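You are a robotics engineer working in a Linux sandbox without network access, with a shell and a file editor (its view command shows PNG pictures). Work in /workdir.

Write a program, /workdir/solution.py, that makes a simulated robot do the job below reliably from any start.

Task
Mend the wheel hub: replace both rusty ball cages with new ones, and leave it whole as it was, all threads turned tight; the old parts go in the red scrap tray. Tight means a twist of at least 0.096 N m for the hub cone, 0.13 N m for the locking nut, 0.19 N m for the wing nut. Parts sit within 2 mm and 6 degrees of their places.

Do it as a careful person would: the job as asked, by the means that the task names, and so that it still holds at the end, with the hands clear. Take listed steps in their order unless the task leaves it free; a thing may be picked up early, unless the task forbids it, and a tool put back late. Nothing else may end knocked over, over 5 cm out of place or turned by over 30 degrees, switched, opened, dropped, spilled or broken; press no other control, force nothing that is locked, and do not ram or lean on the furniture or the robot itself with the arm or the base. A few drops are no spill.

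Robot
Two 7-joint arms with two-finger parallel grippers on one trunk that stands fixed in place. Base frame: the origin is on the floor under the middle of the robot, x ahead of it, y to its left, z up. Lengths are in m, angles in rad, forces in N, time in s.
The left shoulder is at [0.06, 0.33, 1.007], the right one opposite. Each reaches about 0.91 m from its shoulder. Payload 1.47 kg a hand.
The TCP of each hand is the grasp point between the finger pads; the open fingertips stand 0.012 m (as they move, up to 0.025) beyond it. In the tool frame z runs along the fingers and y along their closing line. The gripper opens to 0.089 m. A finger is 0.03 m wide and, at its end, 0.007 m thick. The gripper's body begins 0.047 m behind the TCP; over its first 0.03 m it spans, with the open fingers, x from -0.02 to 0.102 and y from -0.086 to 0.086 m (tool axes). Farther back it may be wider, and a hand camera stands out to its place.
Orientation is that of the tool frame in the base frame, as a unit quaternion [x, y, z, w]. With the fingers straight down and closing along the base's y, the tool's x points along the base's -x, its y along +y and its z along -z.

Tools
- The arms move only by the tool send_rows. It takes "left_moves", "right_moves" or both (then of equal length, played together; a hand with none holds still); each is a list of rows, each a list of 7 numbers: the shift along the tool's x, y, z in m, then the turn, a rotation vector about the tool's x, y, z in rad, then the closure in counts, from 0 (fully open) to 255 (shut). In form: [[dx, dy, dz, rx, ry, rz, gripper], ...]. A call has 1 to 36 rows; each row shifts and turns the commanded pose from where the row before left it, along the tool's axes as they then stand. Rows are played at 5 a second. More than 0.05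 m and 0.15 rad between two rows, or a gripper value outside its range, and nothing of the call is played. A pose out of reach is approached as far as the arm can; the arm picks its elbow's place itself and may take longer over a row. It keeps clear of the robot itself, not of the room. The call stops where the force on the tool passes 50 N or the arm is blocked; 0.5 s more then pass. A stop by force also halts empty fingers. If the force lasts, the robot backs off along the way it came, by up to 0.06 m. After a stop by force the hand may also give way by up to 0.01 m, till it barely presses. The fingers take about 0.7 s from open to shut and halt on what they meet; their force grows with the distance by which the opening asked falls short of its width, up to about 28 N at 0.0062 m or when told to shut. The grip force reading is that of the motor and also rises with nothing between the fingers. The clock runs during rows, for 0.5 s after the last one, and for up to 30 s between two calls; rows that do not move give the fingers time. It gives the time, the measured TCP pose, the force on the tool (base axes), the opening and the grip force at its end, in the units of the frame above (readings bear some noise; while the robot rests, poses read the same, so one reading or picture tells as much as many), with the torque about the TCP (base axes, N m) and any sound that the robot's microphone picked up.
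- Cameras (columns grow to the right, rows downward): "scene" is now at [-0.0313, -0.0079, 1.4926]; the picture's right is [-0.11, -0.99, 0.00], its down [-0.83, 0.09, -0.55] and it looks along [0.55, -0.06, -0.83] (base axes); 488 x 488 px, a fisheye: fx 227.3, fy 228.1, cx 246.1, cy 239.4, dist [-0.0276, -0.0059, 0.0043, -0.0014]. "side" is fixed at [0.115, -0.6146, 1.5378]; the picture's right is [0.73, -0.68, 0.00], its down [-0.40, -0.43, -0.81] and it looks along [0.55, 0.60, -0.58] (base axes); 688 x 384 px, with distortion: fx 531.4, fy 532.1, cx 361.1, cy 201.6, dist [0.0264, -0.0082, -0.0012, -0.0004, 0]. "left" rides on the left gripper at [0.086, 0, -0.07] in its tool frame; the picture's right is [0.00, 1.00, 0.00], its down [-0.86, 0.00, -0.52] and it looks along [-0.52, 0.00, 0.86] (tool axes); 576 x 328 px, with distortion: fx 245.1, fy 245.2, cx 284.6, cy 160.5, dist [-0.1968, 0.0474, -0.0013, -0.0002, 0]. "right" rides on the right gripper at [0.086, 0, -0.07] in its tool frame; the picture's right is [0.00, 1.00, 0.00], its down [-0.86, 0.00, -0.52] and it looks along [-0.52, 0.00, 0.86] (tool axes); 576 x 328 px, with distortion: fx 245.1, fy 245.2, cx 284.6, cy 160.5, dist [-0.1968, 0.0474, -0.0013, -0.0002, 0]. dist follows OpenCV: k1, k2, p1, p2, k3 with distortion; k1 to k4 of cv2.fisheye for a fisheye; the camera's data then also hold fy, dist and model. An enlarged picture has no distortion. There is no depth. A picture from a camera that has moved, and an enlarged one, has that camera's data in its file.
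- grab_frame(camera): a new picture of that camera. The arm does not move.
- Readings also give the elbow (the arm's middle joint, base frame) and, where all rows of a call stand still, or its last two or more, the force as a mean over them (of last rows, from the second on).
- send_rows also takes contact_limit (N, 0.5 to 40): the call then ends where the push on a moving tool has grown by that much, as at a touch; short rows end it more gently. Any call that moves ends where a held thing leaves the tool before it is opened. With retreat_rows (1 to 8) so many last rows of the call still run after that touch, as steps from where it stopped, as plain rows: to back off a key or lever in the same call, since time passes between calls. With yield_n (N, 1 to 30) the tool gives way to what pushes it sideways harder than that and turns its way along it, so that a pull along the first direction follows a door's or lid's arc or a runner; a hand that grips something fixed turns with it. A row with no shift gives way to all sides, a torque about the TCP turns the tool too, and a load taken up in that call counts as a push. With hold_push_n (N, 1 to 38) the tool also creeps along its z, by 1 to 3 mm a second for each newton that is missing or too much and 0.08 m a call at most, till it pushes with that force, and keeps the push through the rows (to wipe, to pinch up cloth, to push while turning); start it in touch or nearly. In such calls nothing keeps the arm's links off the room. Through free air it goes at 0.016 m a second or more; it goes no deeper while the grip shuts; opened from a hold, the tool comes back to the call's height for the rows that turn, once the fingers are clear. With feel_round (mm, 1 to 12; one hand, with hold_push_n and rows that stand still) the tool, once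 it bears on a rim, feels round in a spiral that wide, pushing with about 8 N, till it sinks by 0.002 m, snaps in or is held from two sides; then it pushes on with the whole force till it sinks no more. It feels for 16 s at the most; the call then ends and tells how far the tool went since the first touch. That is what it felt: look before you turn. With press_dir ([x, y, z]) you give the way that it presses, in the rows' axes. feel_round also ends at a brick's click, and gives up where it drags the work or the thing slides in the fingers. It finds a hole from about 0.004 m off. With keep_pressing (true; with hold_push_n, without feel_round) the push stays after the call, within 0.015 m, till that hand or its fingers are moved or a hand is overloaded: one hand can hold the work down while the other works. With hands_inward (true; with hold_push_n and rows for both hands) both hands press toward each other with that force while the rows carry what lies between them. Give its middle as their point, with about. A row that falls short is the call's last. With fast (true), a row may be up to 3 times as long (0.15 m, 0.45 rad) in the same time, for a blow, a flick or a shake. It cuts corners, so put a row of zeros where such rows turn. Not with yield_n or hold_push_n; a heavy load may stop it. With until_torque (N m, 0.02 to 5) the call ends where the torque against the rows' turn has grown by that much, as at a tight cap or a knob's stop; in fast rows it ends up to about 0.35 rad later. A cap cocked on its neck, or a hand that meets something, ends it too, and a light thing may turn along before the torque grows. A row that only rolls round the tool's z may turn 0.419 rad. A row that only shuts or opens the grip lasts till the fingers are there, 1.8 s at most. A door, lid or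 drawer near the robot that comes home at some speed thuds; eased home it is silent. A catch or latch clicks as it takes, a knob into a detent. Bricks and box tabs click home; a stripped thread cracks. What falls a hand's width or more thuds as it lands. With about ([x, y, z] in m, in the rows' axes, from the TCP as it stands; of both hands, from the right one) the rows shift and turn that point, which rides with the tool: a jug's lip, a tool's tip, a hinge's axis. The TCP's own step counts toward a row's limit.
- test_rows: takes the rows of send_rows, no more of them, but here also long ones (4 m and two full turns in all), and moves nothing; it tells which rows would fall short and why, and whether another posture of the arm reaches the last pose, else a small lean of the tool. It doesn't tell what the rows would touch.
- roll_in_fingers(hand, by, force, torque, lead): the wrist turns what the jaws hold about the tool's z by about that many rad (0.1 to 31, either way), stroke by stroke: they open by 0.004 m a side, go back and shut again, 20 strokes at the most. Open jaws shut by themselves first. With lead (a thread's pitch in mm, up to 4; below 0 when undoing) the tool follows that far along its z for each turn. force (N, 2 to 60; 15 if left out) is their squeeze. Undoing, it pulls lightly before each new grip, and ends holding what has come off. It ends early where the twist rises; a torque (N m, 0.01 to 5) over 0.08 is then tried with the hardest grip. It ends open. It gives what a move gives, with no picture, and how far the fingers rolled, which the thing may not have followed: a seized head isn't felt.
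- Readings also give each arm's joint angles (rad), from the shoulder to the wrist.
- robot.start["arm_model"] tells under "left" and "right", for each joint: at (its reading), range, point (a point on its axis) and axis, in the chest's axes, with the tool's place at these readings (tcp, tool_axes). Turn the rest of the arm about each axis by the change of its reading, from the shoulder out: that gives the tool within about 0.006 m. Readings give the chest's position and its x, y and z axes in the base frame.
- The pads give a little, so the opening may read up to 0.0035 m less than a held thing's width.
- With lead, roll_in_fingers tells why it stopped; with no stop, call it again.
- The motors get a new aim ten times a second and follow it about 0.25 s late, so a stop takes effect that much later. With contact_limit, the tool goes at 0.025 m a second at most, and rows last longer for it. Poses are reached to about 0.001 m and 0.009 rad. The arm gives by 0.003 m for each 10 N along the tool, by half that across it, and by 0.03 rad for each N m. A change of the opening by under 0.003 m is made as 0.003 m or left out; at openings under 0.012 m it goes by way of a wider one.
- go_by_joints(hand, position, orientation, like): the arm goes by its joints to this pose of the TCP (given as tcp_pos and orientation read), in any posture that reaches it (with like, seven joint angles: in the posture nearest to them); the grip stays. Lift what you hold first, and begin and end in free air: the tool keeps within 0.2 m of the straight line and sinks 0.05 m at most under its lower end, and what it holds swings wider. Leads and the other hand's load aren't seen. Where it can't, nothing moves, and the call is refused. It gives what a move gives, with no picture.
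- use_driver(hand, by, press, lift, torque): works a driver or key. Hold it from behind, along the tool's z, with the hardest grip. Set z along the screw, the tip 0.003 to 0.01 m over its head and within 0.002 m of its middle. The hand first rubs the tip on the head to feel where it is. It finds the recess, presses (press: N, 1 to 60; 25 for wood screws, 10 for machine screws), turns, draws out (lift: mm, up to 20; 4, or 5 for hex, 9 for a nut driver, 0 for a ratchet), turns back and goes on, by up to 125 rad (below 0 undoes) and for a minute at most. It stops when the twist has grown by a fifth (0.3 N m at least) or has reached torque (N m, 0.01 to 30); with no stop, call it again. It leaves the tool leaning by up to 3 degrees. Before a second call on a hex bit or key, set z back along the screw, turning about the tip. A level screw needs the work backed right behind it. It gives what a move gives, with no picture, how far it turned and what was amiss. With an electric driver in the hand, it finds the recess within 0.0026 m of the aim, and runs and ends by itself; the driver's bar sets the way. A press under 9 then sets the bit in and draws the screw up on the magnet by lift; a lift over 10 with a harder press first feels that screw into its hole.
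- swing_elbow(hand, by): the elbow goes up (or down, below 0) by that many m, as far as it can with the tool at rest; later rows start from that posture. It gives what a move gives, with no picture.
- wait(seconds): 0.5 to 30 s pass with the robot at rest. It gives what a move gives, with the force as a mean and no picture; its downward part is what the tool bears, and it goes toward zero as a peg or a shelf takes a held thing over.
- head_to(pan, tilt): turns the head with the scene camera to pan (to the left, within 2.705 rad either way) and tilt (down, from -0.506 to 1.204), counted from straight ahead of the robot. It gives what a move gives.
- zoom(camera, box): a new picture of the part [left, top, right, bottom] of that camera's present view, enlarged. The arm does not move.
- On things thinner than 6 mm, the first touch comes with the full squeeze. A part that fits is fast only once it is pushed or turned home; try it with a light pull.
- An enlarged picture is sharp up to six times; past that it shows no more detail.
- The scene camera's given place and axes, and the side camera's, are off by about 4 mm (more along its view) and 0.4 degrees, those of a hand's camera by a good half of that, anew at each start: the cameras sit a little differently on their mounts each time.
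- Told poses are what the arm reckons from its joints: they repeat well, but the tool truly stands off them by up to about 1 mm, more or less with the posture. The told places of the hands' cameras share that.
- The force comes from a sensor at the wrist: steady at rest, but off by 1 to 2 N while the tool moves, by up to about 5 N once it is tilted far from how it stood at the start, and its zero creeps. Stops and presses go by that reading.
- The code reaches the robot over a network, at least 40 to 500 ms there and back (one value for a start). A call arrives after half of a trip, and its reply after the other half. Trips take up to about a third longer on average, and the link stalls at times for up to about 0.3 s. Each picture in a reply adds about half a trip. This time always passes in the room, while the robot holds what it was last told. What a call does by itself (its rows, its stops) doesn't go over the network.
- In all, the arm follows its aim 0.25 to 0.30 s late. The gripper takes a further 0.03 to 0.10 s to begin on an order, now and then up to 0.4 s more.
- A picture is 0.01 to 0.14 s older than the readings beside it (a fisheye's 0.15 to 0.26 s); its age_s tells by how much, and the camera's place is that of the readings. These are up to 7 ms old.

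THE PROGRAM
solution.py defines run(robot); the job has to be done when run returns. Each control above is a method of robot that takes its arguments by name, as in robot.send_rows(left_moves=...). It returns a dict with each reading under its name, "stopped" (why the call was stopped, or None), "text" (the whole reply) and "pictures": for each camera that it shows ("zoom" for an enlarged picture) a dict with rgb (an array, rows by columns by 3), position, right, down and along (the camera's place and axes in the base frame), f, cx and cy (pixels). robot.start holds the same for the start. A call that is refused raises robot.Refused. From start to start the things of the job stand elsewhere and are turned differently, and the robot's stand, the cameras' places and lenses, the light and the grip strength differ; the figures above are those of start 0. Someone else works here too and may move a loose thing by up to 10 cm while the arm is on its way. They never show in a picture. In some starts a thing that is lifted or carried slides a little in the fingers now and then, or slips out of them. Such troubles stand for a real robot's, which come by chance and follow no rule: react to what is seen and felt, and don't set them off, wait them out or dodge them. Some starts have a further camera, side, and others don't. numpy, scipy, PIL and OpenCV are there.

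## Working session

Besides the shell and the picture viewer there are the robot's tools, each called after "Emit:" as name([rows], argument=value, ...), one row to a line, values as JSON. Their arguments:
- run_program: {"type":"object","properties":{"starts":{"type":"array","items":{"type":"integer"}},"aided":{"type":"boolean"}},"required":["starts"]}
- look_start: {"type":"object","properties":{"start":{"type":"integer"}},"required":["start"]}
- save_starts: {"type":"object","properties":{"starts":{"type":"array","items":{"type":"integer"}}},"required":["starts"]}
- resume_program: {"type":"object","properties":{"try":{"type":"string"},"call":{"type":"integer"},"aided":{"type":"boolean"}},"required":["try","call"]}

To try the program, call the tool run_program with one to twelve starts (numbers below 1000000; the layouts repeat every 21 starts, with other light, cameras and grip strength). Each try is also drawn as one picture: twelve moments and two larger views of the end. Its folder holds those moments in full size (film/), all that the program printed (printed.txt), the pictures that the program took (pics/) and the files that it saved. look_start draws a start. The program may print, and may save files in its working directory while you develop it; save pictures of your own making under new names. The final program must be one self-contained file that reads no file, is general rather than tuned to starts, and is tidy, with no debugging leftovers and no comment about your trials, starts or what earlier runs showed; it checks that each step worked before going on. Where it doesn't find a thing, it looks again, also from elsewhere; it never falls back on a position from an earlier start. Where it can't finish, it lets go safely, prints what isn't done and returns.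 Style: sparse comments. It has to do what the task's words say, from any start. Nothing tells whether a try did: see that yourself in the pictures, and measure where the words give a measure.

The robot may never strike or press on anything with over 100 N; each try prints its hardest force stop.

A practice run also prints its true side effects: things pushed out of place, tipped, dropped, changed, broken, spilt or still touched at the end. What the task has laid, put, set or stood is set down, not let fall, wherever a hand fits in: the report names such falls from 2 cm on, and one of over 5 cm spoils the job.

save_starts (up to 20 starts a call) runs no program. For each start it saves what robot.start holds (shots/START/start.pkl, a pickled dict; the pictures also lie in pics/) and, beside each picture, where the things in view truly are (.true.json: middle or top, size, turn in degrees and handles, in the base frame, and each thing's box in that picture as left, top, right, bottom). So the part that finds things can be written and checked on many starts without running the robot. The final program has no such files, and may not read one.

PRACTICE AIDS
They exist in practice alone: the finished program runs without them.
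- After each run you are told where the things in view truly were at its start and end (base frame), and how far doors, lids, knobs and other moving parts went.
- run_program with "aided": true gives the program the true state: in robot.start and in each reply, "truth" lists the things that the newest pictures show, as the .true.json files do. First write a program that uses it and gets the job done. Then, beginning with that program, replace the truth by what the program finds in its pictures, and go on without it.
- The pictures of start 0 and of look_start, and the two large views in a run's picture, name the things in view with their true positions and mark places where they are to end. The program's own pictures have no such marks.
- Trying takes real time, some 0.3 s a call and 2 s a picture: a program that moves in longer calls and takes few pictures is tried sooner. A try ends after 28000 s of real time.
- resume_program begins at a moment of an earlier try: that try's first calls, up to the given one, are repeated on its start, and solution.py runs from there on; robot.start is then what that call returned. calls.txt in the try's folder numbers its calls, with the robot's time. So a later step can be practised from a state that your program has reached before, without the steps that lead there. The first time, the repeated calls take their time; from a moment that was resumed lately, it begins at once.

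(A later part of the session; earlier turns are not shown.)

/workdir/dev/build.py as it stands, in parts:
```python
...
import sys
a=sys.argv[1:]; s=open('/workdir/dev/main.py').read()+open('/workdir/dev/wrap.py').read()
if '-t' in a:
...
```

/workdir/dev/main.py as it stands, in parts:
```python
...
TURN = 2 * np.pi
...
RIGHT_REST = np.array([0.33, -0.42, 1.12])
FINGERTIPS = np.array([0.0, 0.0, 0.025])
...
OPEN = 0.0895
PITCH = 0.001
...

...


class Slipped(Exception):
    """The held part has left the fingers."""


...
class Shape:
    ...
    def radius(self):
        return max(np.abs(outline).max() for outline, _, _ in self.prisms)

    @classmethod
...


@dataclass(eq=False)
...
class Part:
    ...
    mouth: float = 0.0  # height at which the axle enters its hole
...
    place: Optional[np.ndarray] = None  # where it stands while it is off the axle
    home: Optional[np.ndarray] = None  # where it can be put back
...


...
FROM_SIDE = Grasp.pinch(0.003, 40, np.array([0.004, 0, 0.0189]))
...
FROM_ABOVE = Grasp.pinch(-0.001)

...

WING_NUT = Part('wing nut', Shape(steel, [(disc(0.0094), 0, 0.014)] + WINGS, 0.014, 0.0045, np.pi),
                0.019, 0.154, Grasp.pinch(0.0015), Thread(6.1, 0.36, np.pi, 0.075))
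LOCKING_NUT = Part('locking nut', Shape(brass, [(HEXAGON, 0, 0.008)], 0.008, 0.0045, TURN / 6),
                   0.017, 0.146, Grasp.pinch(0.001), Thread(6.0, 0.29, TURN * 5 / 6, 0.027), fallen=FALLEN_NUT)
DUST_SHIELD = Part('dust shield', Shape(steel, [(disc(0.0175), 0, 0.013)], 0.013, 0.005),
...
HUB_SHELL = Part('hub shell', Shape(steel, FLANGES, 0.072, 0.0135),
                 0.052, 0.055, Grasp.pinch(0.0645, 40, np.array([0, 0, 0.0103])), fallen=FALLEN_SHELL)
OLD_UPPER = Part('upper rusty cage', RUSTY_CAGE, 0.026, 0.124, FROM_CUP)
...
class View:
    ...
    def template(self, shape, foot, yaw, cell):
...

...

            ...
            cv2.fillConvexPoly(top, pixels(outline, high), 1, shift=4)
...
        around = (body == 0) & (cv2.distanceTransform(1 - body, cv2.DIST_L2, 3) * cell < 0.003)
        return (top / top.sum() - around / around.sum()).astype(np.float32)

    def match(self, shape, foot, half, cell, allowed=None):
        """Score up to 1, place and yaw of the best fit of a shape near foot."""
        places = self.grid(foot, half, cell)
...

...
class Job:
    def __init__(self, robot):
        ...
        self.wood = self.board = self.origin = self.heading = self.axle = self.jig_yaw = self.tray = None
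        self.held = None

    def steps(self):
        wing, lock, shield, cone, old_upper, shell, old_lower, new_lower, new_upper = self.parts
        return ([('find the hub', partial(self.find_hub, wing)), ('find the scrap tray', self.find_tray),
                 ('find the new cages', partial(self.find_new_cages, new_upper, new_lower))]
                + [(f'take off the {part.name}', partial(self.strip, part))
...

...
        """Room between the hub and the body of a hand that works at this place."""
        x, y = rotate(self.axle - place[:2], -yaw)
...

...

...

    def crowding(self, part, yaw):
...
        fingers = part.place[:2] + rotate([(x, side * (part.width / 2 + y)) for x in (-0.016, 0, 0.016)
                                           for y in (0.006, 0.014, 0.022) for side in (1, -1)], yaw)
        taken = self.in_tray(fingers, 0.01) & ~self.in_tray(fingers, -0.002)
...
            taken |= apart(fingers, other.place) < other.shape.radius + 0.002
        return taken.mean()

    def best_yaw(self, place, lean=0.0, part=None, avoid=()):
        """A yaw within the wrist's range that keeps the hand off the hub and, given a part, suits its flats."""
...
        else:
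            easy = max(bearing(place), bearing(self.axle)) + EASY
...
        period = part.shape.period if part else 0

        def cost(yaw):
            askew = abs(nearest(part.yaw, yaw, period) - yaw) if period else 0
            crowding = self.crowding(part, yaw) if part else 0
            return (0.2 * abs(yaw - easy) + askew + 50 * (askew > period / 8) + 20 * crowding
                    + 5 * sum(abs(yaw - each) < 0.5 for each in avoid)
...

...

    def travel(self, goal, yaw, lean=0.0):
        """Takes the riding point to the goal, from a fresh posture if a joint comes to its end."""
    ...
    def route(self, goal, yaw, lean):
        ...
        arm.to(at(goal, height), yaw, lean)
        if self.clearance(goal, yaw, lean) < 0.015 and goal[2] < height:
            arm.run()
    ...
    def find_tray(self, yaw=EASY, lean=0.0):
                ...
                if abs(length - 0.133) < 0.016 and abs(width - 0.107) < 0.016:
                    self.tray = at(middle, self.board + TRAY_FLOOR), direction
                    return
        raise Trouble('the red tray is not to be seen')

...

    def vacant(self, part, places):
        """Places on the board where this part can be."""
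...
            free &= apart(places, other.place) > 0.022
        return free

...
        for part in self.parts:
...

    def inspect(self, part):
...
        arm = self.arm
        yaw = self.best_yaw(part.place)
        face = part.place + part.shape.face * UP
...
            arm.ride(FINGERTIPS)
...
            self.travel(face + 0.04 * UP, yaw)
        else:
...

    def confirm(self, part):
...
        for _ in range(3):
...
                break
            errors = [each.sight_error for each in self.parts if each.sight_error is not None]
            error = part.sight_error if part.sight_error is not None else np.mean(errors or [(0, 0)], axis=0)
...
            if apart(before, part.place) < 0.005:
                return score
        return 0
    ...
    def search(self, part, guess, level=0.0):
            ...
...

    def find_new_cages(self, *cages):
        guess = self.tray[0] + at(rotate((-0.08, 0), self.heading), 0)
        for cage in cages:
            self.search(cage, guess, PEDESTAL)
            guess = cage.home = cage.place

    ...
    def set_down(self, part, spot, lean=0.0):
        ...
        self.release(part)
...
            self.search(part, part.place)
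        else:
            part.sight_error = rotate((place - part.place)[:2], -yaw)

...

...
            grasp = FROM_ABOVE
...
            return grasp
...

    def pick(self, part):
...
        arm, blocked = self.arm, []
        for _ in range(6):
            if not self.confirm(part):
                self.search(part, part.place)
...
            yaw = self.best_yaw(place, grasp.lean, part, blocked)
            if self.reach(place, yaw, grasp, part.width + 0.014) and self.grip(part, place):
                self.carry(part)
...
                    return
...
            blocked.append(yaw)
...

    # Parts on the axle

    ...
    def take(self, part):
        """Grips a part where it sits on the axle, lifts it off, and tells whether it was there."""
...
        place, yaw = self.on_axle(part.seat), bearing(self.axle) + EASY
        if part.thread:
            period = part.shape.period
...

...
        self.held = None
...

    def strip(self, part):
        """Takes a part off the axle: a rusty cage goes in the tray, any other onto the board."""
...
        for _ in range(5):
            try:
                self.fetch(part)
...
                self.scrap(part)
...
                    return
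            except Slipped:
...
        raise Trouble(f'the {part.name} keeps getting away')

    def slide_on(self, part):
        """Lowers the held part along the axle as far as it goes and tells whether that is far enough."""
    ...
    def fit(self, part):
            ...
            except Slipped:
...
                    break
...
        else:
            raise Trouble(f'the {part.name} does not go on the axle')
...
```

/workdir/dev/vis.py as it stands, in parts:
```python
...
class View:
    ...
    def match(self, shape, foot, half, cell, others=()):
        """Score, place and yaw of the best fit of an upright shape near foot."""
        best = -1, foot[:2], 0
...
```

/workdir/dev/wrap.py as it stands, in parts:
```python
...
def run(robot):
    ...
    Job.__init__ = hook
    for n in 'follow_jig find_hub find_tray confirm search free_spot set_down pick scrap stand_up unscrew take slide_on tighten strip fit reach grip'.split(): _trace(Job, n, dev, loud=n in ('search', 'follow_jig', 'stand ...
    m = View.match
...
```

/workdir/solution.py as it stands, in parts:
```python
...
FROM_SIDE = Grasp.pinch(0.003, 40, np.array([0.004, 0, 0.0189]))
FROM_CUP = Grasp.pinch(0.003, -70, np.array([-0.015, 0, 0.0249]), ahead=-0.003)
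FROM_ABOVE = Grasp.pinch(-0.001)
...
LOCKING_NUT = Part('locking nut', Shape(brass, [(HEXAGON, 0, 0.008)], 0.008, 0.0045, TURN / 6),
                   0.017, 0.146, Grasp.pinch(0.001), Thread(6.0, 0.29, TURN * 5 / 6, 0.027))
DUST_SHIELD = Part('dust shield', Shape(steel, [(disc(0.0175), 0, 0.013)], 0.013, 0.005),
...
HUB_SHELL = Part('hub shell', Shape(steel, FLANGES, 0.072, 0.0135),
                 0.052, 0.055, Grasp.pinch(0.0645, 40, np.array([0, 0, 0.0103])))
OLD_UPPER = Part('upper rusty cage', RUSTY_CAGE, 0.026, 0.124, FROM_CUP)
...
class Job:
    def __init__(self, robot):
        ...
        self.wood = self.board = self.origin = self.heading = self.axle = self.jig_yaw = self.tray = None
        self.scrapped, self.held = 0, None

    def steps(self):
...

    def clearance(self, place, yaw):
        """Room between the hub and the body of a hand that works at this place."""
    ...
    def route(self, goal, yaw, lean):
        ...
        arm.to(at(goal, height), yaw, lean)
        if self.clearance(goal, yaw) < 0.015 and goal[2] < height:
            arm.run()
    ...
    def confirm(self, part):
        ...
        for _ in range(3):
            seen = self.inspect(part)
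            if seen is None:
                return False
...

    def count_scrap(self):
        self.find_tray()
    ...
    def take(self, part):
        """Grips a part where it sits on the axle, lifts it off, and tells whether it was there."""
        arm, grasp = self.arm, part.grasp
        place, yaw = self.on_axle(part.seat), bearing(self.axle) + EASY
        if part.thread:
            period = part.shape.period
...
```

Emit:
run_program(starts=[100,101,102,103,104,105,106,107,108,109])

```text
start 100: the program ran to its end; ended at 983 s after 403 calls; force stops 0; side effects: none; picture: runs/031_start100/film.png
truly, at the start (base frame, m): new ball cage middle [0.595, -0.05, 0.774], turned -90.0 degrees; hub shell middle [0.7, 0.1, 0.85], turned -90.0 degrees; new ball cage middle [0.595, -0.11, 0.774], turned -90.0 degrees; dust shield middle [0.7, 0.1, 0.898], turned -90.0 degrees; locking nut middle [0.7, 0.1, 0.909], turned -90.0 degrees; wing nut middle [0.7, 0.1, 0.925], turned -90.0 degrees; red scrap tray top [0.715, -0.13, 0.763], turned -90.0 degrees
truly, at the end (base frame, m): new ball cage middle [0.7, 0.1, 0.886], turned -91.0 degrees; hub shell middle [0.7, 0.101, 0.85], turned -94.0 degrees; new ball cage middle [0.7, 0.1, 0.814], turned -91.0 degrees; dust shield middle [0.7, 0.099, 0.898], turned -92.0 degrees; hub cone middle [0.7, 0.1, 0.894], turned -6.0 degrees; locking nut middle [0.7, 0.1, 0.909], turned 104.0 degrees; wing nut middle [0.7, 0.1, 0.925], turned 72.0 degrees; rusty ball cage middle [0.713, -0.109, 0.766], turned -116.0 degrees; rusty ball cage middle [0.716, -0.154, 0.766], turned -107.0 degrees; red scrap tray top [0.715, -0.13, 0.763], turned -90.0 degrees; hub board middle [0.66, 0.1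, 0.767], turned -90.0 degrees; axle jig middle [0.7, 0.1, 0.848], turned -90.0 degrees
truly, parts that move: pliers handle turns from -6 (shut) to 32 (open) degrees: -0 at the start, -0 to -0 on the way, -0 at the end; fourth length of chain turns from -100 (shut) to 100 (open) degrees: 0 at the start, 0 to 0 on the way, 0 at the end; fifth length of chain turns from -100 (shut) to 100 (open) degrees: -0 at the start, -0 to -0 on the way, -0 at the end; third length of chain turns from -100 (shut) to 100 (open) degrees: -0 at the start, -0 to -0 on the way, -0 at the end; sixth length of chain turns from -100 (shut) to 100 (open) degrees: -0 at the start, -0 to -0 on the way, -0 at the end; seventh length of chain turns from -100 (shut) to 100 (open) degrees: 0 at the start, 0 to 0 on the way, 0 at the end; second length of chain turns from -100 (shut) to 100 (open) degrees: -0 at the start, -0 to -0 on the way, -0 at the end; derailleur cage turns from 0 (shut) to 70 (open) degrees: -0 at the start, -0 to -0 on the way, -0 at the end
The hub is mended.

start 101: the program ran to its end; ended at 946 s after 402 calls; force stops 0; side effects: none; picture: runs/031_start101/film.png
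truly, at the start (base frame, m): new ball cage middle [0.545, -0.05, 0.774], turned -90.0 degrees; hub shell middle [0.65, 0.1, 0.85], turned -90.0 degrees; new ball cage middle [0.545, -0.11, 0.774], turned -90.0 degrees; dust shield middle [0.65, 0.1, 0.898], turned -90.0 degrees; locking nut middle [0.65, 0.1, 0.909], turned -90.0 degrees; wing nut middle [0.65, 0.1, 0.925], turned -90.0 degrees; red scrap tray top [0.665, -0.13, 0.763], turned -90.0 degrees; hub board middle [0.61, 0.1, 0.767], turned -90.0 degrees; axle jig middle [0.65, 0.1, 0.848], turned -90.0 degrees
truly, at the end (base frame, m): new ball cage middle [0.65, 0.1, 0.886], turned -92.0 degrees; hub shell middle [0.65, 0.099, 0.85], turned -90.0 degrees; new ball cage middle [0.651, 0.1, 0.814], turned -89.0 degrees; dust shield middle [0.65, 0.1, 0.898], turned -94.0 degrees; hub cone middle [0.65, 0.1, 0.894], turned -8.0 degrees; locking nut middle [0.65, 0.1, 0.909], turned 108.0 degrees; wing nut middle [0.65, 0.1, 0.925], turned 67.0 degrees; rusty ball cage middle [0.665, -0.11, 0.766], turned -120.0 degrees; rusty ball cage middle [0.666, -0.155, 0.766], turned -110.0 degrees; red scrap tray top [0.665, -0.13, 0.763], turned -90.0 degrees; hub board middle [0.61, 0.1, 0.767], turned -90.0 degrees; axle jig middle [0.65, 0.1, 0.848], turned -90.0 degrees
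truly, parts that move: pliers handle turns from -6 (shut) to 32 (open) degrees: -0 at the start, -0 to -0 on the way, -0 at the end; fourth length of chain turns from -100 (shut) to 100 (open) degrees: 0 at the start, 0 to 0 on the way, 0 at the end; fifth length of chain turns from -100 (shut) to 100 (open) degrees: -0 at the start, -0 to -0 on the way, -0 at the end; third length of chain turns from -100 (shut) to 100 (open) degrees: -0 at the start, -0 to -0 on the way, -0 at the end; sixth length of chain turns from -100 (shut) to 100 (open) degrees: -0 at the start, -0 to -0 on the way, -0 at the end; second length of chain turns from -100 (shut) to 100 (open) degrees: -0 at the start, -0 to -0 on the way, -0 at the end; seventh length of chain turns from -100 (shut) to 100 (open) degrees: 0 at the start, 0 to 0 on the way, 0 at the end; derailleur cage turns from 0 (shut) to 70 (open) degrees: -0 at the start, -0 to -0 on the way, -0 at the end
The hub is mended.

start 102: the program ran to its end; ended at 1049 s after 401 calls; force stops 0; side effects: none; picture: runs/031_start102/film.png
truly, at the start (base frame, m): new ball cage middle [0.595, -0.05, 0.774], turned -90.0 degrees; hub shell middle [0.7, 0.1, 0.85], turned -90.0 degrees; new ball cage middle [0.595, -0.11, 0.774], turned -90.0 degrees; dust shield middle [0.7, 0.1, 0.898], turned -90.0 degrees; locking nut middle [0.7, 0.1, 0.909], turned -90.0 degrees; wing nut middle [0.7, 0.1, 0.925], turned -90.0 degrees; red scrap tray top [0.715, -0.13, 0.763], turned -90.0 degrees
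truly, at the end (base frame, m): new ball cage middle [0.7, 0.1, 0.886], turned -91.0 degrees; hub shell middle [0.7, 0.1, 0.85], turned -91.0 degrees; new ball cage middle [0.7, 0.1, 0.814], turned -91.0 degrees; dust shield middle [0.7, 0.099, 0.898], turned -92.0 degrees; hub cone middle [0.7, 0.1, 0.894], turned -9.0 degrees; locking nut middle [0.7, 0.1, 0.909], turned 107.0 degrees; wing nut middle [0.7, 0.1, 0.925], turned 71.0 degrees; rusty ball cage middle [0.716, -0.107, 0.766], turned -116.0 degrees; rusty ball cage middle [0.718, -0.153, 0.766], turned -108.0 degrees; red scrap tray top [0.715, -0.13, 0.763], turned -90.0 degrees; hub board middle [0.66, 0.1, 0.767], turned -90.0 degrees; axle jig middle [0.7, 0.1, 0.848], turned -90.0 degrees
truly, parts that move: pliers handle turns from -6 (shut) to 32 (open) degrees: -0 at the start, -0 to -0 on the way, -0 at the end; fourth length of chain turns from -100 (shut) to 100 (open) degrees: 0 at the start, 0 to 0 on the way, 0 at the end; fifth length of chain turns from -100 (shut) to 100 (open) degrees: -0 at the start, -0 to -0 on the way, -0 at the end; third length of chain turns from -100 (shut) to 100 (open) degrees: -0 at the start, -0 to -0 on the way, -0 at the end; sixth length of chain turns from -100 (shut) to 100 (open) degrees: -0 at the start, -0 to -0 on the way, -0 at the end; seventh length of chain turns from -100 (shut) to 100 (open) degrees: 0 at the start, 0 to 0 on the way, 0 at the end; second length of chain turns from -100 (shut) to 100 (open) degrees: -0 at the start, -0 to -0 on the way, -0 at the end; derailleur cage turns from 0 (shut) to 70 (open) degrees: -0 at the start, -0 to -0 on the way, -0 at the end
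The hub is mended.

start 103: the program ran to its end; ended at 1001 s after 395 calls; force stops 0; side effects: none; picture: runs/031_start103/film.png
truly, at the start (base frame, m): new ball cage middle [0.595, -0.05, 0.774], turned -90.0 degrees; hub shell middle [0.7, 0.1, 0.85], turned -90.0 degrees; new ball cage middle [0.595, -0.11, 0.774], turned -90.0 degrees; dust shield middle [0.7, 0.1, 0.898], turned -90.0 degrees; locking nut middle [0.7, 0.1, 0.909], turned -90.0 degrees; wing nut middle [0.7, 0.1, 0.925], turned -90.0 degrees; red scrap tray top [0.715, -0.13, 0.763], turned -90.0 degrees
truly, at the end (base frame, m): new ball cage middle [0.7, 0.1, 0.886], turned -91.0 degrees; hub shell middle [0.7, 0.1, 0.85], turned -94.0 degrees; new ball cage middle [0.7, 0.1, 0.814], turned -91.0 degrees; dust shield middle [0.7, 0.1, 0.898], turned -93.0 degrees; hub cone middle [0.7, 0.1, 0.894], turned -6.0 degrees; locking nut middle [0.7, 0.1, 0.909], turned 123.0 degrees; wing nut middle [0.7, 0.1, 0.925], turned 69.0 degrees; rusty ball cage middle [0.715, -0.112, 0.766], turned -122.0 degrees; rusty ball cage middle [0.716, -0.157, 0.766], turned -108.0 degrees; red scrap tray top [0.715, -0.13, 0.763], turned -90.0 degrees; hub board middle [0.66, 0.1, 0.767], turned -90.0 degrees; axle jig middle [0.7, 0.1, 0.848], turned -90.0 degrees
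truly, parts that move: pliers handle turns from -6 (shut) to 32 (open) degrees: -0 at the start, -0 to -0 on the way, -0 at the end; fourth length of chain turns from -100 (shut) to 100 (open) degrees: 0 at the start, 0 to 0 on the way, 0 at the end; fifth length of chain turns from -100 (shut) to 100 (open) degrees: -0 at the start, -0 to -0 on the way, -0 at the end; third length of chain turns from -100 (shut) to 100 (open) degrees: -0 at the start, -0 to -0 on the way, -0 at the end; sixth length of chain turns from -100 (shut) to 100 (open) degrees: -0 at the start, -0 to -0 on the way, -0 at the end; second length of chain turns from -100 (shut) to 100 (open) degrees: -0 at the start, -0 to -0 on the way, -0 at the end; seventh length of chain turns from -100 (shut) to 100 (open) degrees: 0 at the start, 0 to 0 on the way, 0 at the end; derailleur cage turns from 0 (shut) to 70 (open) degrees: -0 at the start, -0 to -0 on the way, -0 at the end
The hub is mended.

start 104: the program ran to its end; ended at 1006 s after 401 calls; force stops 0; side effects: none; picture: runs/031_start104/film.png
truly, at the start (base frame, m): new ball cage middle [0.595, -0.05, 0.774], turned -90.0 degrees; hub shell middle [0.7, 0.1, 0.85], turned -90.0 degrees; new ball cage middle [0.595, -0.11, 0.774], turned -90.0 degrees; dust shield middle [0.7, 0.1, 0.898], turned -90.0 degrees; locking nut middle [0.7, 0.1, 0.909], turned -90.0 degrees; wing nut middle [0.7, 0.1, 0.925], turned -90.0 degrees; red scrap tray top [0.715, -0.13, 0.763], turned -90.0 degrees; hub board middle [0.66, 0.1, 0.767], turned -90.0 degrees
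truly, at the end (base frame, m): new ball cage middle [0.7, 0.1, 0.886], turned -91.0 degrees; hub shell middle [0.701, 0.1, 0.85], turned -91.0 degrees; new ball cage middle [0.7, 0.1, 0.814], turned -91.0 degrees; dust shield middle [0.7, 0.1, 0.898], turned -101.0 degrees; hub cone middle [0.7, 0.1, 0.894], turned -6.0 degrees; locking nut middle [0.7, 0.1, 0.909], turned 103.0 degrees; wing nut middle [0.7, 0.1, 0.925], turned 72.0 degrees; rusty ball cage middle [0.713, -0.111, 0.766], turned -121.0 degrees; rusty ball cage middle [0.713, -0.156, 0.766], turned -108.0 degrees; red scrap tray top [0.715, -0.13, 0.763], turned -90.0 degrees; hub board middle [0.66, 0.1, 0.767], turned -90.0 degrees; axle jig middle [0.7, 0.1, 0.848], turned -90.0 degrees
truly, parts that move: pliers handle turns from -6 (shut) to 32 (open) degrees: -0 at the start, -0 to -0 on the way, -0 at the end; fourth length of chain turns from -100 (shut) to 100 (open) degrees: 0 at the start, 0 to 0 on the way, 0 at the end; fifth length of chain turns from -100 (shut) to 100 (open) degrees: -0 at the start, -0 to -0 on the way, -0 at the end; third length of chain turns from -100 (shut) to 100 (open) degrees: -0 at the start, -0 to -0 on the way, -0 at the end; sixth length of chain turns from -100 (shut) to 100 (open) degrees: -0 at the start, -0 to -0 on the way, -0 at the end; second length of chain turns from -100 (shut) to 100 (open) degrees: -0 at the start, -0 to -0 on the way, -0 at the end; seventh length of chain turns from -100 (shut) to 100 (open) degrees: 0 at the start, 0 to 0 on the way, 0 at the end; derailleur cage turns from 0 (shut) to 70 (open) degrees: -0 at the start, -0 to -0 on the way, -0 at the end
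The hub is mended.

start 105: the program ran to its end; ended at 1023 s after 406 calls; force stops 0; side effects: none; picture: runs/031_start105/film.png
truly, at the start (base frame, m): new ball cage middle [0.545, 0.0, 0.774], turned -90.0 degrees; hub shell middle [0.65, 0.15, 0.85], turned -90.0 degrees; new ball cage middle [0.545, -0.06, 0.774], turned -90.0 degrees; dust shield middle [0.65, 0.15, 0.898], turned -90.0 degrees; locking nut middle [0.65, 0.15, 0.909], turned -90.0 degrees; wing nut middle [0.65, 0.15, 0.925], turned -90.0 degrees; red scrap tray top [0.653, -0.016, 0.763], turned -19.0 degrees; hub board middle [0.61, 0.15, 0.767], turned -90.0 degrees; axle jig middle [0.65, 0.15, 0.848], turned -90.0 degrees
truly, at the end (base frame, m): new ball cage middle [0.65, 0.15, 0.886], turned -91.0 degrees; hub shell middle [0.65, 0.149, 0.85], turned -91.0 degrees; new ball cage middle [0.65, 0.15, 0.814], turned -91.0 degrees; dust shield middle [0.65, 0.15, 0.898], turned -83.0 degrees; hub cone middle [0.65, 0.15, 0.894], turned -5.0 degrees; locking nut middle [0.65, 0.15, 0.909], turned 108.0 degrees; wing nut middle [0.65, 0.15, 0.925], turned 72.0 degrees; rusty ball cage middle [0.634, -0.01, 0.766], turned -118.0 degrees; rusty ball cage middle [0.678, -0.025, 0.766], turned -103.0 degrees; red scrap tray top [0.653, -0.016, 0.763], turned -19.0 degrees; hub board middle [0.61, 0.15, 0.767], turned -90.0 degrees; axle jig middle [0.65, 0.15, 0.848], turned -90.0 degrees; spare pedal middle [0.53, -0.556, 0.761], turned -4.0 degrees; red scrap tray middle [0.653, -0.016, 0.771], turned -19.0 degrees
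truly, parts that move: pliers handle turns from -6 (shut) to 32 (open) degrees: -0 at the start, -0 to -0 on the way, -0 at the end; fourth length of chain turns from -100 (shut) to 100 (open) degrees: 0 at the start, 0 to 0 on the way, 0 at the end; fifth length of chain turns from -100 (shut) to 100 (open) degrees: -0 at the start, -0 to -0 on the way, -0 at the end; third length of chain turns from -100 (shut) to 100 (open) degrees: -0 at the start, -0 to -0 on the way, -0 at the end; sixth length of chain turns from -100 (shut) to 100 (open) degrees: -0 at the start, -0 to -0 on the way, -0 at the end; derailleur cage turns from 0 (shut) to 70 (open) degrees: -0 at the start, -0 to -0 on the way, -0 at the end; second length of chain turns from -100 (shut) to 100 (open) degrees: -0 at the start, -0 to -0 on the way, -0 at the end
The hub is mended.

start 106: the program ran to its end; ended at 903 s after 390 calls; force stops 0; side effects: none; picture: runs/031_start106/film.png
truly, at the start (base frame, m): new ball cage middle [0.545, 0.1, 0.774], turned -90.0 degrees; hub shell middle [0.65, 0.25, 0.85], turned -90.0 degrees; new ball cage middle [0.545, 0.04, 0.774], turned -90.0 degrees; dust shield middle [0.65, 0.25, 0.898], turned -90.0 degrees; locking nut middle [0.65, 0.25, 0.909], turned -90.0 degrees; wing nut middle [0.65, 0.25, 0.925], turned -90.0 degrees; red scrap tray top [0.642, 0.066, 0.763], turned 98.0 degrees; red scrap tray middle [0.642, 0.066, 0.771], turned 98.0 degrees
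truly, at the end (base frame, m): new ball cage middle [0.65, 0.25, 0.886], turned -94.0 degrees; hub shell middle [0.651, 0.249, 0.85], turned -89.0 degrees; new ball cage middle [0.65, 0.25, 0.814], turned -89.0 degrees; dust shield middle [0.65, 0.249, 0.898], turned -91.0 degrees; hub cone middle [0.65, 0.25, 0.894], turned 5.0 degrees; locking nut middle [0.65, 0.25, 0.909], turned 110.0 degrees; wing nut middle [0.65, 0.25, 0.925], turned 78.0 degrees; rusty ball cage middle [0.64, 0.087, 0.766], turned -111.0 degrees; rusty ball cage middle [0.65, 0.043, 0.766], turned -106.0 degrees; red scrap tray top [0.642, 0.066, 0.763], turned 98.0 degrees; hub board middle [0.61, 0.25, 0.767], turned -90.0 degrees; axle jig middle [0.65, 0.25, 0.848], turned -90.0 degrees; spare pedal middle [0.53, -0.456, 0.761], turned -4.0 degrees; spare pedal platform middle [0.526, -0.511, 0.761], turned to 0.0 degrees (shut 0.0, open 360.0)
truly, parts that move: spare pedal platform turns from 0 (shut) to 360 (open) degrees: 0 at the start, 0 to 0 on the way, 0 at the end; pliers handle turns from -6 (shut) to 32 (open) degrees: -0 at the start, -0 to -0 on the way, -0 at the end; fourth length of chain turns from -100 (shut) to 100 (open) degrees: 0 at the start, 0 to 0 on the way, 0 at the end; fifth length of chain turns from -100 (shut) to 100 (open) degrees: -0 at the start, -0 to -0 on the way, -0 at the end; third length of chain turns from -100 (shut) to 100 (open) degrees: -0 at the start, -0 to -0 on the way, -0 at the end; derailleur cage turns from 0 (shut) to 70 (open) degrees: -0 at the start, -0 to -0 on the way, -0 at the end; second length of chain turns from -100 (shut) to 100 (open) degrees: -0 at the start, -0 to -0 on the way, -0 at the end
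The hub is mended.

start 107: the program ran to its end; ended at 980 s after 399 calls; force stops 0; side effects: none; picture: runs/031_start107/film.png
truly, at the start (base frame, m): new ball cage middle [0.545, -0.1, 0.774], turned -90.0 degrees; hub shell middle [0.65, 0.05, 0.85], turned -90.0 degrees; new ball cage middle [0.545, -0.16, 0.774], turned -90.0 degrees; dust shield middle [0.65, 0.05, 0.898], turned -90.0 degrees; locking nut middle [0.65, 0.05, 0.909], turned -90.0 degrees; wing nut middle [0.65, 0.05, 0.925], turned -90.0 degrees; rusty ball cage middle [0.65, 0.05, 0.886], turned -90.0 degrees; red scrap tray top [0.665, -0.18, 0.763], turned -90.0 degrees
truly, at the end (base frame, m): new ball cage middle [0.65, 0.05, 0.886], turned -93.0 degrees; hub shell middle [0.649, 0.05, 0.85], turned -91.0 degrees; new ball cage middle [0.65, 0.05, 0.814], turned -90.0 degrees; dust shield middle [0.65, 0.05, 0.898], turned -92.0 degrees; hub cone middle [0.65, 0.05, 0.894], turned -13.0 degrees; locking nut middle [0.65, 0.05, 0.909], turned 85.0 degrees; wing nut middle [0.65, 0.05, 0.925], turned 65.0 degrees; rusty ball cage middle [0.662, -0.16, 0.766], turned -117.0 degrees; rusty ball cage middle [0.662, -0.206, 0.766], turned -109.0 degrees; red scrap tray top [0.665, -0.18, 0.763], turned -90.0 degrees; hub board middle [0.61, 0.05, 0.767], turned -90.0 degrees; axle jig middle [0.65, 0.05, 0.848], turned -90.0 degrees
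truly, parts that move: pliers handle turns from -6 (shut) to 32 (open) degrees: -0 at the start, -0 to -0 on the way, -0 at the end; fourth length of chain turns from -100 (shut) to 100 (open) degrees: 0 at the start, 0 to 0 on the way, 0 at the end; fifth length of chain turns from -100 (shut) to 100 (open) degrees: -0 at the start, -0 to -0 on the way, -0 at the end; third length of chain turns from -100 (shut) to 100 (open) degrees: -0 at the start, -0 to -0 on the way, -0 at the end; sixth length of chain turns from -100 (shut) to 100 (open) degrees: -0 at the start, -0 to -0 on the way, -0 at the end; seventh length of chain turns from -100 (shut) to 100 (open) degrees: 0 at the start, 0 to 0 on the way, 0 at the end; derailleur cage turns from 0 (shut) to 70 (open) degrees: -0 at the start, -0 to -0 on the way, -0 at the end; second length of chain turns from -100 (shut) to 100 (open) degrees: -0 at the start, -0 to -0 on the way, -0 at the end
The hub is mended.

start 108: the program ran to its end; ended at 948 s after 398 calls; force stops 0; side effects: none; picture: runs/031_start108/film.png
truly, at the start (base frame, m): new ball cage middle [0.545, 0.05, 0.774], turned -90.0 degrees; hub shell middle [0.65, 0.2, 0.85], turned -90.0 degrees; new ball cage middle [0.545, -0.01, 0.774], turned -90.0 degrees; dust shield middle [0.65, 0.2, 0.898], turned -90.0 degrees; locking nut middle [0.65, 0.2, 0.909], turned -90.0 degrees; wing nut middle [0.65, 0.2, 0.925], turned -90.0 degrees; rusty ball cage middle [0.65, 0.2, 0.886], turned -90.0 degrees; red scrap tray top [0.646, 0.003, 0.763], turned -65.0 degrees; red scrap tray middle [0.646, 0.003, 0.771], turned -65.0 degrees
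truly, at the end (base frame, m): new ball cage middle [0.65, 0.2, 0.886], turned -89.0 degrees; hub shell middle [0.651, 0.199, 0.85], turned -89.0 degrees; new ball cage middle [0.65, 0.2, 0.814], turned -90.0 degrees; dust shield middle [0.65, 0.199, 0.898], turned -92.0 degrees; hub cone middle [0.65, 0.2, 0.894], turned -1.0 degrees; locking nut middle [0.65, 0.2, 0.909], turned 116.0 degrees; wing nut middle [0.65, 0.2, 0.925], turned 71.0 degrees; rusty ball cage middle [0.636, 0.02, 0.766], turned -117.0 degrees; rusty ball cage middle [0.658, -0.02, 0.766], turned -107.0 degrees; red scrap tray top [0.646, 0.003, 0.763], turned -65.0 degrees; hub board middle [0.61, 0.2, 0.767], turned -90.0 degrees; axle jig middle [0.65, 0.2, 0.848], turned -90.0 degrees; spare pedal middle [0.53, -0.506, 0.761], turned -4.0 degrees; spare pedal platform middle [0.526, -0.561, 0.761], turned to 0.0 degrees (shut 0.0, open 360.0)
truly, parts that move: spare pedal platform turns from 0 (shut) to 360 (open) degrees: 0 at the start, 0 to 0 on the way, 0 at the end; pliers handle turns from -6 (shut) to 32 (open) degrees: -0 at the start, -0 to -0 on the way, -0 at the end; fourth length of chain turns from -100 (shut) to 100 (open) degrees: 0 at the start, 0 to 0 on the way, 0 at the end; fifth length of chain turns from -100 (shut) to 100 (open) degrees: -0 at the start, -0 to -0 on the way, -0 at the end; third length of chain turns from -100 (shut) to 100 (open) degrees: -0 at the start, -0 to -0 on the way, -0 at the end; sixth length of chain turns from -100 (shut) to 100 (open) degrees: -0 at the start, -0 to -0 on the way, -0 at the end; derailleur cage turns from 0 (shut) to 70 (open) degrees: -0 at the start, -0 to -0 on the way, -0 at the end; second length of chain turns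 from -100 (shut) to 100 (open) degrees: -0 at the start, -0 to -0 on the way, -0 at the end
The hub is mended.

start 109: the program ran to its end; ended at 976 s after 391 calls; force stops 0; side effects: none; picture: runs/031_start109/film.png
truly, at the start (base frame, m): new ball cage middle [0.545, 0.0, 0.774], turned -90.0 degrees; hub shell middle [0.65, 0.15, 0.85], turned -90.0 degrees; new ball cage middle [0.545, -0.06, 0.774], turned -90.0 degrees; dust shield middle [0.65, 0.15, 0.898], turned -90.0 degrees; locking nut middle [0.65, 0.15, 0.909], turned -90.0 degrees; wing nut middle [0.65, 0.15, 0.925], turned -90.0 degrees; red scrap tray top [0.643, -0.076, 0.763], turned 77.0 degrees; red scrap tray middle [0.643, -0.076, 0.771], turned 77.0 degrees
truly, at the end (base frame, m): new ball cage middle [0.65, 0.15, 0.886], turned -93.0 degrees; hub shell middle [0.65, 0.15, 0.85], turned -90.0 degrees; new ball cage middle [0.65, 0.15, 0.814], turned -91.0 degrees; dust shield middle [0.65, 0.15, 0.898], turned -98.0 degrees; hub cone middle [0.65, 0.15, 0.894], turned -2.0 degrees; locking nut middle [0.65, 0.15, 0.909], turned 106.0 degrees; wing nut middle [0.65, 0.15, 0.925], turned 72.0 degrees; rusty ball cage middle [0.646, -0.055, 0.766], turned -121.0 degrees; rusty ball cage middle [0.636, -0.1, 0.766], turned -110.0 degrees; red scrap tray top [0.643, -0.076, 0.763], turned 77.0 degrees; hub board middle [0.61, 0.15, 0.767], turned -90.0 degrees; axle jig middle [0.65, 0.15, 0.848], turned -90.0 degrees; spare pedal middle [0.53, -0.556, 0.761], turned -4.0 degrees
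truly, parts that move: pliers handle turns from -6 (shut) to 32 (open) degrees: -0 at the start, -0 to -0 on the way, -0 at the end; fourth length of chain turns from -100 (shut) to 100 (open) degrees: 0 at the start, 0 to 0 on the way, 0 at the end; fifth length of chain turns from -100 (shut) to 100 (open) degrees: -0 at the start, -0 to -0 on the way, -0 at the end; third length of chain turns from -100 (shut) to 100 (open) degrees: -0 at the start, -0 to -0 on the way, -0 at the end; sixth length of chain turns from -100 (shut) to 100 (open) degrees: -0 at the start, -0 to -0 on the way, -0 at the end; second length of chain turns from -100 (shut) to 100 (open) degrees: -0 at the start, -0 to -0 on the way, -0 at the end; seventh length of chain turns from -100 (shut) to 100 (open) degrees: 0 at the start, 0 to 0 on the way, 0 at the end; derailleur cage turns from 0 (shut) to 70 (open) degrees: -0 at the start, -0 to -0 on the way, -0 at the end
The hub is mended.
```

```bash
cd /workdir && python - <<'EOF'
p='dev/main.py'; s=open(p).read()
def rep(a,b,n=1):
    global s
    assert s.count(a)==n,(s.count(a),a); s=s.replace(a,b)
def between(a,b,new):
    global s
    i=s.index(a); j=s.index(b,i); s=s[:i]+new+s[j:]

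rep("FINGERTIPS = np.array([0.0, 0.0, 0.025])\n","FINGERTIPS = np.array([0.0, 0.0, 0.025])\nFINGER_CORNER = np.array([-0.015, 0.0, 0.0249])\n")
rep('''class Slipped(Exception):''','''class NotSeen(Trouble):
    """A part is nowhere on the board."""


class Slipped(Exception):''')
rep('''        return max(np.abs(outline).max() for outline, _, _ in self.prisms)

''','''        return max(np.abs(outline).max() for outline, _, _ in self.prisms)

    @classmethod
    def lying(cls, colour, *cylinders):
        """Cylinders on one level axis along x: radius, length and middle of each."""
        axis = max(cylinders)[0]
        return cls(colour, [(box(length, 2 * radius * np.cos(a), x), axis - radius * np.sin(a), axis + radius * np.sin(a))
                            for radius, length, x in cylinders for a in (0.25, 0.6, 0.95, 1.3)], axis, 0, np.pi)

''')
rep('''    place: Optional[np.ndarray] = None  # where it stands''','''    fallen: Optional['Part'] = None  # the same part lying on its side
    place: Optional[np.ndarray] = None  # where it stands''')
rep("FROM_CUP = Grasp.pinch(0.003, -70, np.array([-0.015, 0, 0.0249]), ahead=-0.003)","FROM_CUP = Grasp.pinch(0.003, -70, FINGER_CORNER, ahead=-0.003)")
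rep('''WING_NUT = Part(''','''SPOOL = [(0.012, 0.06, 0)] + [(radius, length, side * x) for side in (1, -1)
                              for radius, length, x in ((0.026, 0.003, 0.0285), (0.017, 0.006, 0.033))]
FALLEN_SHELL = Part('hub shell', Shape.lying(steel, *SPOOL), 0.024, 0, Grasp.pinch(0.017, 20))
FALLEN_NUT = Part('locking nut', Shape.lying(brass, (0.009, 0.008, 0)), 0.018, 0, Grasp.pinch(0.0055, 20))

WING_NUT = Part(''')
rep("Thread(6.0, 0.29, TURN * 5 / 6, 0.027))","Thread(6.0, 0.29, TURN * 5 / 6, 0.027), fallen=FALLEN_NUT)")
rep("Grasp.pinch(0.0645, 40, np.array([0, 0, 0.0103])))","Grasp.pinch(0.0645, 40, np.array([0, 0, 0.0103])), fallen=FALLEN_SHELL)")
rep('''        cv2.fillConvexPoly(top, pixels(disc(shape.hole), shape.face), 0, shift=4)
''','''        top = cv2.fillConvexPoly(top, pixels(disc(shape.hole), shape.face), 0, shift=4) if shape.hole else body
''')
rep("best fit of an upright shape near foot","best fit of a shape near foot")
rep("        self.scrapped, self.held = 0, None\n","        self.held = None\n")

between("    def clearance(self, place, yaw):","    def travel(self, goal",'''    def clearance(self, place, yaw, lean=0.0):
        """Room between the hub and the body of a hand that works at this place."""
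        x, y = rotate(self.axle - place[:2], -yaw)
        back, front = (0.3, 0.0) if lean < 0 else (0.05, 0.125)
        return np.hypot(max(x - back, -front - x, 0), max(abs(y) - 0.09, 0)) - 0.026

    def open_above(self, place):
        """Tells whether an upright hand can work at this place."""
        tcp = place + FINGERTIPS + 0.03 * UP
        return apart(place, self.axle) > 0.085 and apart(within_reach(tcp, facing(0)), tcp) == 0

    def others(self, part):
        return [other for other in self.parts if other.name != part.name and other.place is not None]

    def crowding(self, part, yaw):
        """The share of the open fingers that would come down on the tray's rim, the jig or another part."""
        fingers = part.place[:2] + rotate([(x, side * (part.width / 2 + y)) for x in (-0.016, 0, 0.016)
                                           for y in (0.006, 0.014, 0.022) for side in (1, -1)], yaw)
        taken = self.in_tray(fingers, 0.01) & ~self.in_tray(fingers, -0.002)
        taken |= self.on_plate(fingers, -0.04 if self.on_plate(part.place, 0) else 0.002)
        for other in self.others(part):
            taken |= apart(fingers, other.place) < other.shape.radius + 0.002
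        return taken.mean()

    def best_yaw(self, place, lean=0.0, part=None, avoid=()):
        """A yaw within the wrist's range that keeps the hand off the hub and, given a part, suits its flats."""
        if lean < 0:
            easy = bearing(place) + np.pi
            choices = easy + np.arange(-1.3, 1.3, 0.05)
        else:
            easy = max(bearing(place), bearing(self.axle)) + EASY
            choices = bearing(place) + EASY + np.arange(-0.15, 0.8 if lean > 0.5 else 5.6, 0.05)
        period = part.shape.period if part else 0

        def cost(yaw):
            askew = abs(nearest(part.yaw, yaw, period) - yaw) if period else 0
            crowding = self.crowding(part, yaw) if part else 0
            return (0.2 * abs(yaw - easy) + askew + 50 * (askew > period / 8) + 20 * crowding
                    + 5 * sum(abs(yaw - each) < 0.5 for each in avoid)
                    - 1000 * min(self.clearance(place, yaw, lean), 0.016))

        return min(choices, key=cost)

''')
rep("        if self.clearance(goal, yaw) < 0.015 and","        if self.clearance(goal, yaw, lean) < 0.015 and")
rep("                    self.tray = at(middle, self.board + TRAY_FLOOR), direction\n                    return view\n","                    self.tray = at(middle, self.board + TRAY_FLOOR), direction\n                    return\n")

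between("    def vacant(self, part, places):","    def find_new_cages(",'''    def vacant(self, part, places):
        """Places on the board where this part can be."""
        free = inside(places, self.on_board((-0.04, 0)), self.heading, (0.135, 0.425))
        for other in self.others(part):
            free &= apart(places, other.place) > 0.022
        return free

    def grounded(self, place):
        """The place at the height of what lies under it."""
        for part in self.parts:
            if part.home is not None and apart(place, part.home) < 0.012:
                return at(place, part.home[2])
        level = PLATE_TOP if self.on_plate(place, 0) else TRAY_FLOOR if self.in_tray(place, 0) else 0
        return at(place, self.board + level)

    def inspect(self, part):
        """Looks closely where the part should stand; gives the score, the place, its yaw and the hand's."""
        arm = self.arm
        yaw = self.best_yaw(part.place)
        face = part.place + part.shape.face * UP
        if self.open_above(part.place):
            arm.ride(FINGERTIPS)
            arm.jaws(max(2 * part.shape.radius + 0.02, 0.05))
            self.travel(face + 0.04 * UP, yaw)
        else:
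            self.hover(part.place, yaw)
        view = self.look(face, max(0.04, part.shape.radius + 0.014))
        return *view.match(part.shape, part.place, 0.014, 0.0002, partial(self.vacant, part)), yaw

    def confirm(self, part):
        """Brings the part's place up to date if it stands near it, and gives the score of the sighting."""
        for _ in range(3):
            score, place, turned, yaw = self.inspect(part)
            if score < 0.4:
                break
            errors = [each.sight_error for each in self.parts if each.sight_error is not None]
            error = part.sight_error if part.sight_error is not None else np.mean(errors or [(0, 0)], axis=0)
            before, part.place, part.yaw = part.place, place - at(rotate(error, yaw), 0), turned
            if apart(before, part.place) < 0.005:
                return score
        return 0

    def sweep(self, forms, guess, level):
        """Looks all over the board, from near the guess outward, then from the other side; gives the form seen."""
        for yaw in (EASY, np.pi):
            for spot in self.lookouts(guess):
                foot = spot + level * UP
                self.hover(spot, bearing(spot) + yaw)
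                view = self.look(foot + forms[0].shape.face * UP, 0.085)
                scores = []
                for form in forms:
                    shape = form.shape.from_afar or form.shape
                    score, place, _ = view.match(shape, foot, 0.1, 0.0006, partial(self.vacant, form))
                    form.place = place if level else self.grounded(place)
                    scores.append(self.confirm(form) if score > 0.27 else 0)
                if max(scores):
                    return forms[np.argmax(scores)]
        forms[0].place = None
        raise NotSeen(f'the {forms[0].name} is not to be seen')

    def search(self, part, guess, level=0.0):
        """Finds a part, and stands it up if it lies on its side."""
        for _ in range(4):
            if self.sweep([part, part.fallen] if part.fallen else [part], guess, level) is part:
                return
            with suppress(Slipped):
                self.stand_up(part)
            self.held, guess = None, self.arm.position
        raise Trouble(f'the {part.name} does not stand up')

''')
rep("            self.search(cage, guess, PEDESTAL)\n            guess = cage.home = cage.place","            self.search(cage, guess, PEDESTAL)\n            guess = cage.home = cage.place")

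between("        seen = self.inspect(part)\n        if seen is None or apart(seen[1]","    # Parts on the axle",'''        score, place, part.yaw, yaw = self.inspect(part)
        if score < 0.4 or apart(place, part.place) > 0.006:
            self.search(part, part.place)
        else:
            part.sight_error = rotate((place - part.place)[:2], -yaw)

    def stand_up(self, part):
        """Takes a fallen part across its middle and gives it a quarter turn about the closing line."""
        arm, fallen = self.arm, part.fallen
        spot = self.free_spot()
        self.pick(fallen)
        arm.ride(arm.point + arm.rotation.inv().apply(fallen.shape.face * UP))
        lean = arm.lean - np.pi / 2
        for height in (CRUISE + 0.045, 0.06):
            self.travel(spot + height * UP, self.best_yaw(spot, lean), lean)
        arm.lower(spot[2], careful=0.045)
        self.release(part, 0.06)

    def grasp_for(self, part):
        """A cage that lies on the flat is taken from above; the hand leans where an upright one doesn't get."""
        grasp = part.grasp
        if part.shape in (NEW_CAGE, RUSTY_CAGE) and (part.home is None or apart(part.place, part.home) > 0.012):
            grasp = FROM_ABOVE
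        if grasp.lean or self.open_above(part.place):
            return grasp
        return Grasp.pinch(max(grasp.point[2] - FINGERTIPS[2], 0.0005), -55, FINGER_CORNER, ahead=-0.001)

    def pick(self, part):
        """Takes a part up from wherever it stands by now."""
        arm, blocked = self.arm, []
        for _ in range(6):
            if not self.confirm(part):
                self.search(part, part.place)
            grasp, place = self.grasp_for(part), part.place
            yaw = self.best_yaw(place, grasp.lean, part, blocked)
            if self.reach(place, yaw, grasp, part.width + 0.014) and self.grip(part, place):
                self.carry(part)
                if not arm.to(arm.target + 0.03 * UP, step=0.005).run(contact_limit=10):
                    return
                part.place = place
            blocked.append(yaw)
            self.release(part)
        raise Trouble(f'the {part.name} gives no hold')

    def scrap(self, cage):
        """Sets the held cage down in the tray, where the hand has to stand more upright."""
        arm = self.arm
        yaw, lean = (np.pi, -np.radians(50)) if arm.lean < 0 else (0.3, min(arm.lean, np.radians(22)))
        away_from = next((other.place for other in self.others(cage) if other.shape is RUSTY_CAGE), self.axle)
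        for attempt in range(4):
            if attempt:
                self.find_tray(yaw, lean)
            middle, direction = self.tray
            ends = [middle + at(rotate((side * 0.022, 0), direction), 0) for side in (1, -1)]
            spot = max(ends, key=partial(apart, away_from))
            self.travel(spot + 0.035 * UP, bearing(spot) + yaw, lean)
            if self.look().share(red, middle, 0.035) > 0.75:
                arm.lower(spot[2], careful=0.015)
                if arm.position[2] < spot[2] + 0.017 and self.in_tray(arm.position, -0.008):
                    break
        else:
            raise Trouble('the tray takes no cage')
        self.release(cage)
        self.find_tray()
        cage.place = spot
        if not self.confirm(cage):
            self.search(cage, spot)

''')
rep('''        arm, grasp = self.arm, part.grasp
        place, yaw = self.on_axle(part.seat), bearing(self.axle) + EASY
''','''        arm, grasp = self.arm, FROM_CUP if part.grasp is FROM_ABOVE else part.grasp
        place, yaw = self.on_axle(part.seat), bearing(self.axle) + EASY
''')
between("    def strip(self, part):","    def slide_on(",'''    def lose(self, part):
        """Looks for a part that has slipped; one that isn't on the board will be tried for on the axle."""
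        self.held = None
        if apart(self.arm.position, self.axle) > 0.02:
            with suppress(NotSeen):
                self.search(part, self.arm.position)

    def strip(self, part):
        """Takes a part off the axle: a rusty cage goes in the tray, any other onto the board."""
        if part.shape is not RUSTY_CAGE:
            part.home = self.free_spot()
        for _ in range(5):
            try:
                self.fetch(part)
                if part.shape is not RUSTY_CAGE:
                    return self.set_down(part, part.home, self.arm.lean)
                self.scrap(part)
                if self.in_tray(part.place, 0):
                    return
            except Slipped:
                self.lose(part)
        raise Trouble(f'the {part.name} keeps getting away')

''')
rep('''                self.held = None
                if apart(arm.position, self.axle) > 0.02:
                    self.search(part, arm.position)
                elif arm.position[2] < self.board + AXLE_TOP - 0.004:
                    break
''','''                if apart(arm.position, self.axle) < 0.02 and arm.position[2] < self.board + AXLE_TOP - 0.004:
                    break
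                self.lose(part)
''')
open(p,'w').write(s)
w=open('dev/wrap.py').read().replace(' scrapped ',' ').replace(' count_scrap ',' stand_up ').replace("loud=n in ('search', 'follow_jig')","loud=n in ('search', 'follow_jig', 'stand_up')")
open('dev/wrap.py','w').write(w)
EOF
cat > dev/t6.py <<'EOF'
import glob,json,sys,re,pickle
sys.path.insert(0,'dev')
from main import *
def load(f):
    j=json.load(open(f[:-4]+'.json')); j['rgb']=cv2.imread(f)[:,:,::-1].copy(); return j
P={'hub shell':HUB_SHELL,'locking nut':LOCKING_NUT}
for d in sorted(glob.glob('runs/030_*')):
    L=open(d+'/log.txt').read(); ax=np.array(list(map(float,re.search(r'STEP 1 .*\[(.*)\]',L).group(1).split())))/1000
    wood=pickle.load(open(d+'/state03.pk','rb'))['job']['wood']
    for (n,p,t),f in zip(re.findall(r'DROP (.*) from .* to \[(.*)\] tilt (\d+)',L),sorted(glob.glob(d+'/pics/*_scene.png'))[1:]):
        if n in P:
            v=View(load(d+'/pics/%03d_left.png'%(int(f.split('/')[-1][:3])-1)),wood); c=at(ax+np.array(list(map(float,p.split())))[:2]/1000,0.7586)
            o=[v.match(q.shape,c,0.04,0.0006) for q in (P[n],P[n].fallen)]
            print(d[13:],n,t,['%.2f %s %.1f'%(a,((b-c)[:2]*1000).round(),y) for a,b,y in o])
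for n in P:
    out=[]
    for d in sorted(glob.glob('runs/028_*'))[::2]:
        L=open(d+'/log.txt').read()
        for k in re.findall(r'> (?:confirm|set_down) '+n+r'\n(?:.*  \. .*\n)* *\d+ +picture (\d+)',L):
            p=pickle.load(open(d+'/p%03d.pkl'%int(k),'rb')); T=[t for t in p['truth'] if t['name']==n]
            if T: v=View(p,p['wood']); c=at(T[0]['centre'],p['board']); out.append('%.2f/%.2f'%tuple(v.match(q.shape,c,0.014,0.0004)[0] for q in (P[n],P[n].fallen)))
    print(n,out)
EOF
python dev/t6.py
```

```text
t10 locking nut 90 ['0.38 [-2. -4.] 0.6', '0.62 [-4.  0.] 1.7']
t10 hub shell 0 ['0.90 [-3. -1.] 0.0', '0.43 [4. 3.] 0.6']
t12 locking nut 90 ['0.48 [-1.  3.] 0.2', '0.73 [-2.  1.] 1.3']
t12 hub shell 90 ['0.40 [-8. -4.] 0.0', '0.59 [-1.  1.] 0.6']
t2 locking nut 0 ['0.79 [-1.  1.] 0.0', '0.69 [-2.  2.] 3.0']
t3 locking nut 90 ['0.44 [5. 1.] 0.0', '0.68 [ 2. -2.] 1.3']
t3 hub shell 90 ['0.44 [  1. -10.] 0.0', '0.70 [ 4. -4.] 0.9']
t43 locking nut 90 ['0.48 [12.  2.] 0.0', '0.65 [9. 0.] 1.0']
t43 hub shell 90 ['0.30 [14. -2.] 0.0', '0.61 [ 4. -4.] 2.4']
t5 locking nut 180 ['0.18 [-5.  5.] 0.2', '0.20 [-3.  6.] 0.5']
t5 hub shell 90 ['0.39 [-5. -8.] 0.0', '0.62 [ 1. -1.] 0.5']
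t6 locking nut 180 ['0.80 [ 1. -1.] 0.0', '0.64 [-1. -1.] 3.1']
t6 hub shell 105 ['0.44 [ 1. -4.] 0.0', '0.47 [2. 1.] 2.8']
t8 locking nut 0 ['0.80 [ 1. -2.] 0.0', '0.68 [-1. -2.] 0.3']
t8 hub shell 90 ['0.36 [ 2. -3.] 0.0', '0.62 [ 4. -1.] 0.1']
hub shell ['0.93/0.47', '0.94/0.47', '0.88/0.44', '0.88/0.44', '0.91/0.44', '0.89/0.44', '0.94/0.46', '0.94/0.45', '0.85/0.44', '0.82/0.47', '0.85/0.44', '0.85/0.44']
locking nut ['0.93/0.75', '0.94/0.75', '0.94/0.70', '0.94/0.70', '0.94/0.72', '0.94/0.73', '0.95/0.73', '0.94/0.73', '0.92/0.71', '0.93/0.72', '0.93/0.73', '0.93/0.74']
```

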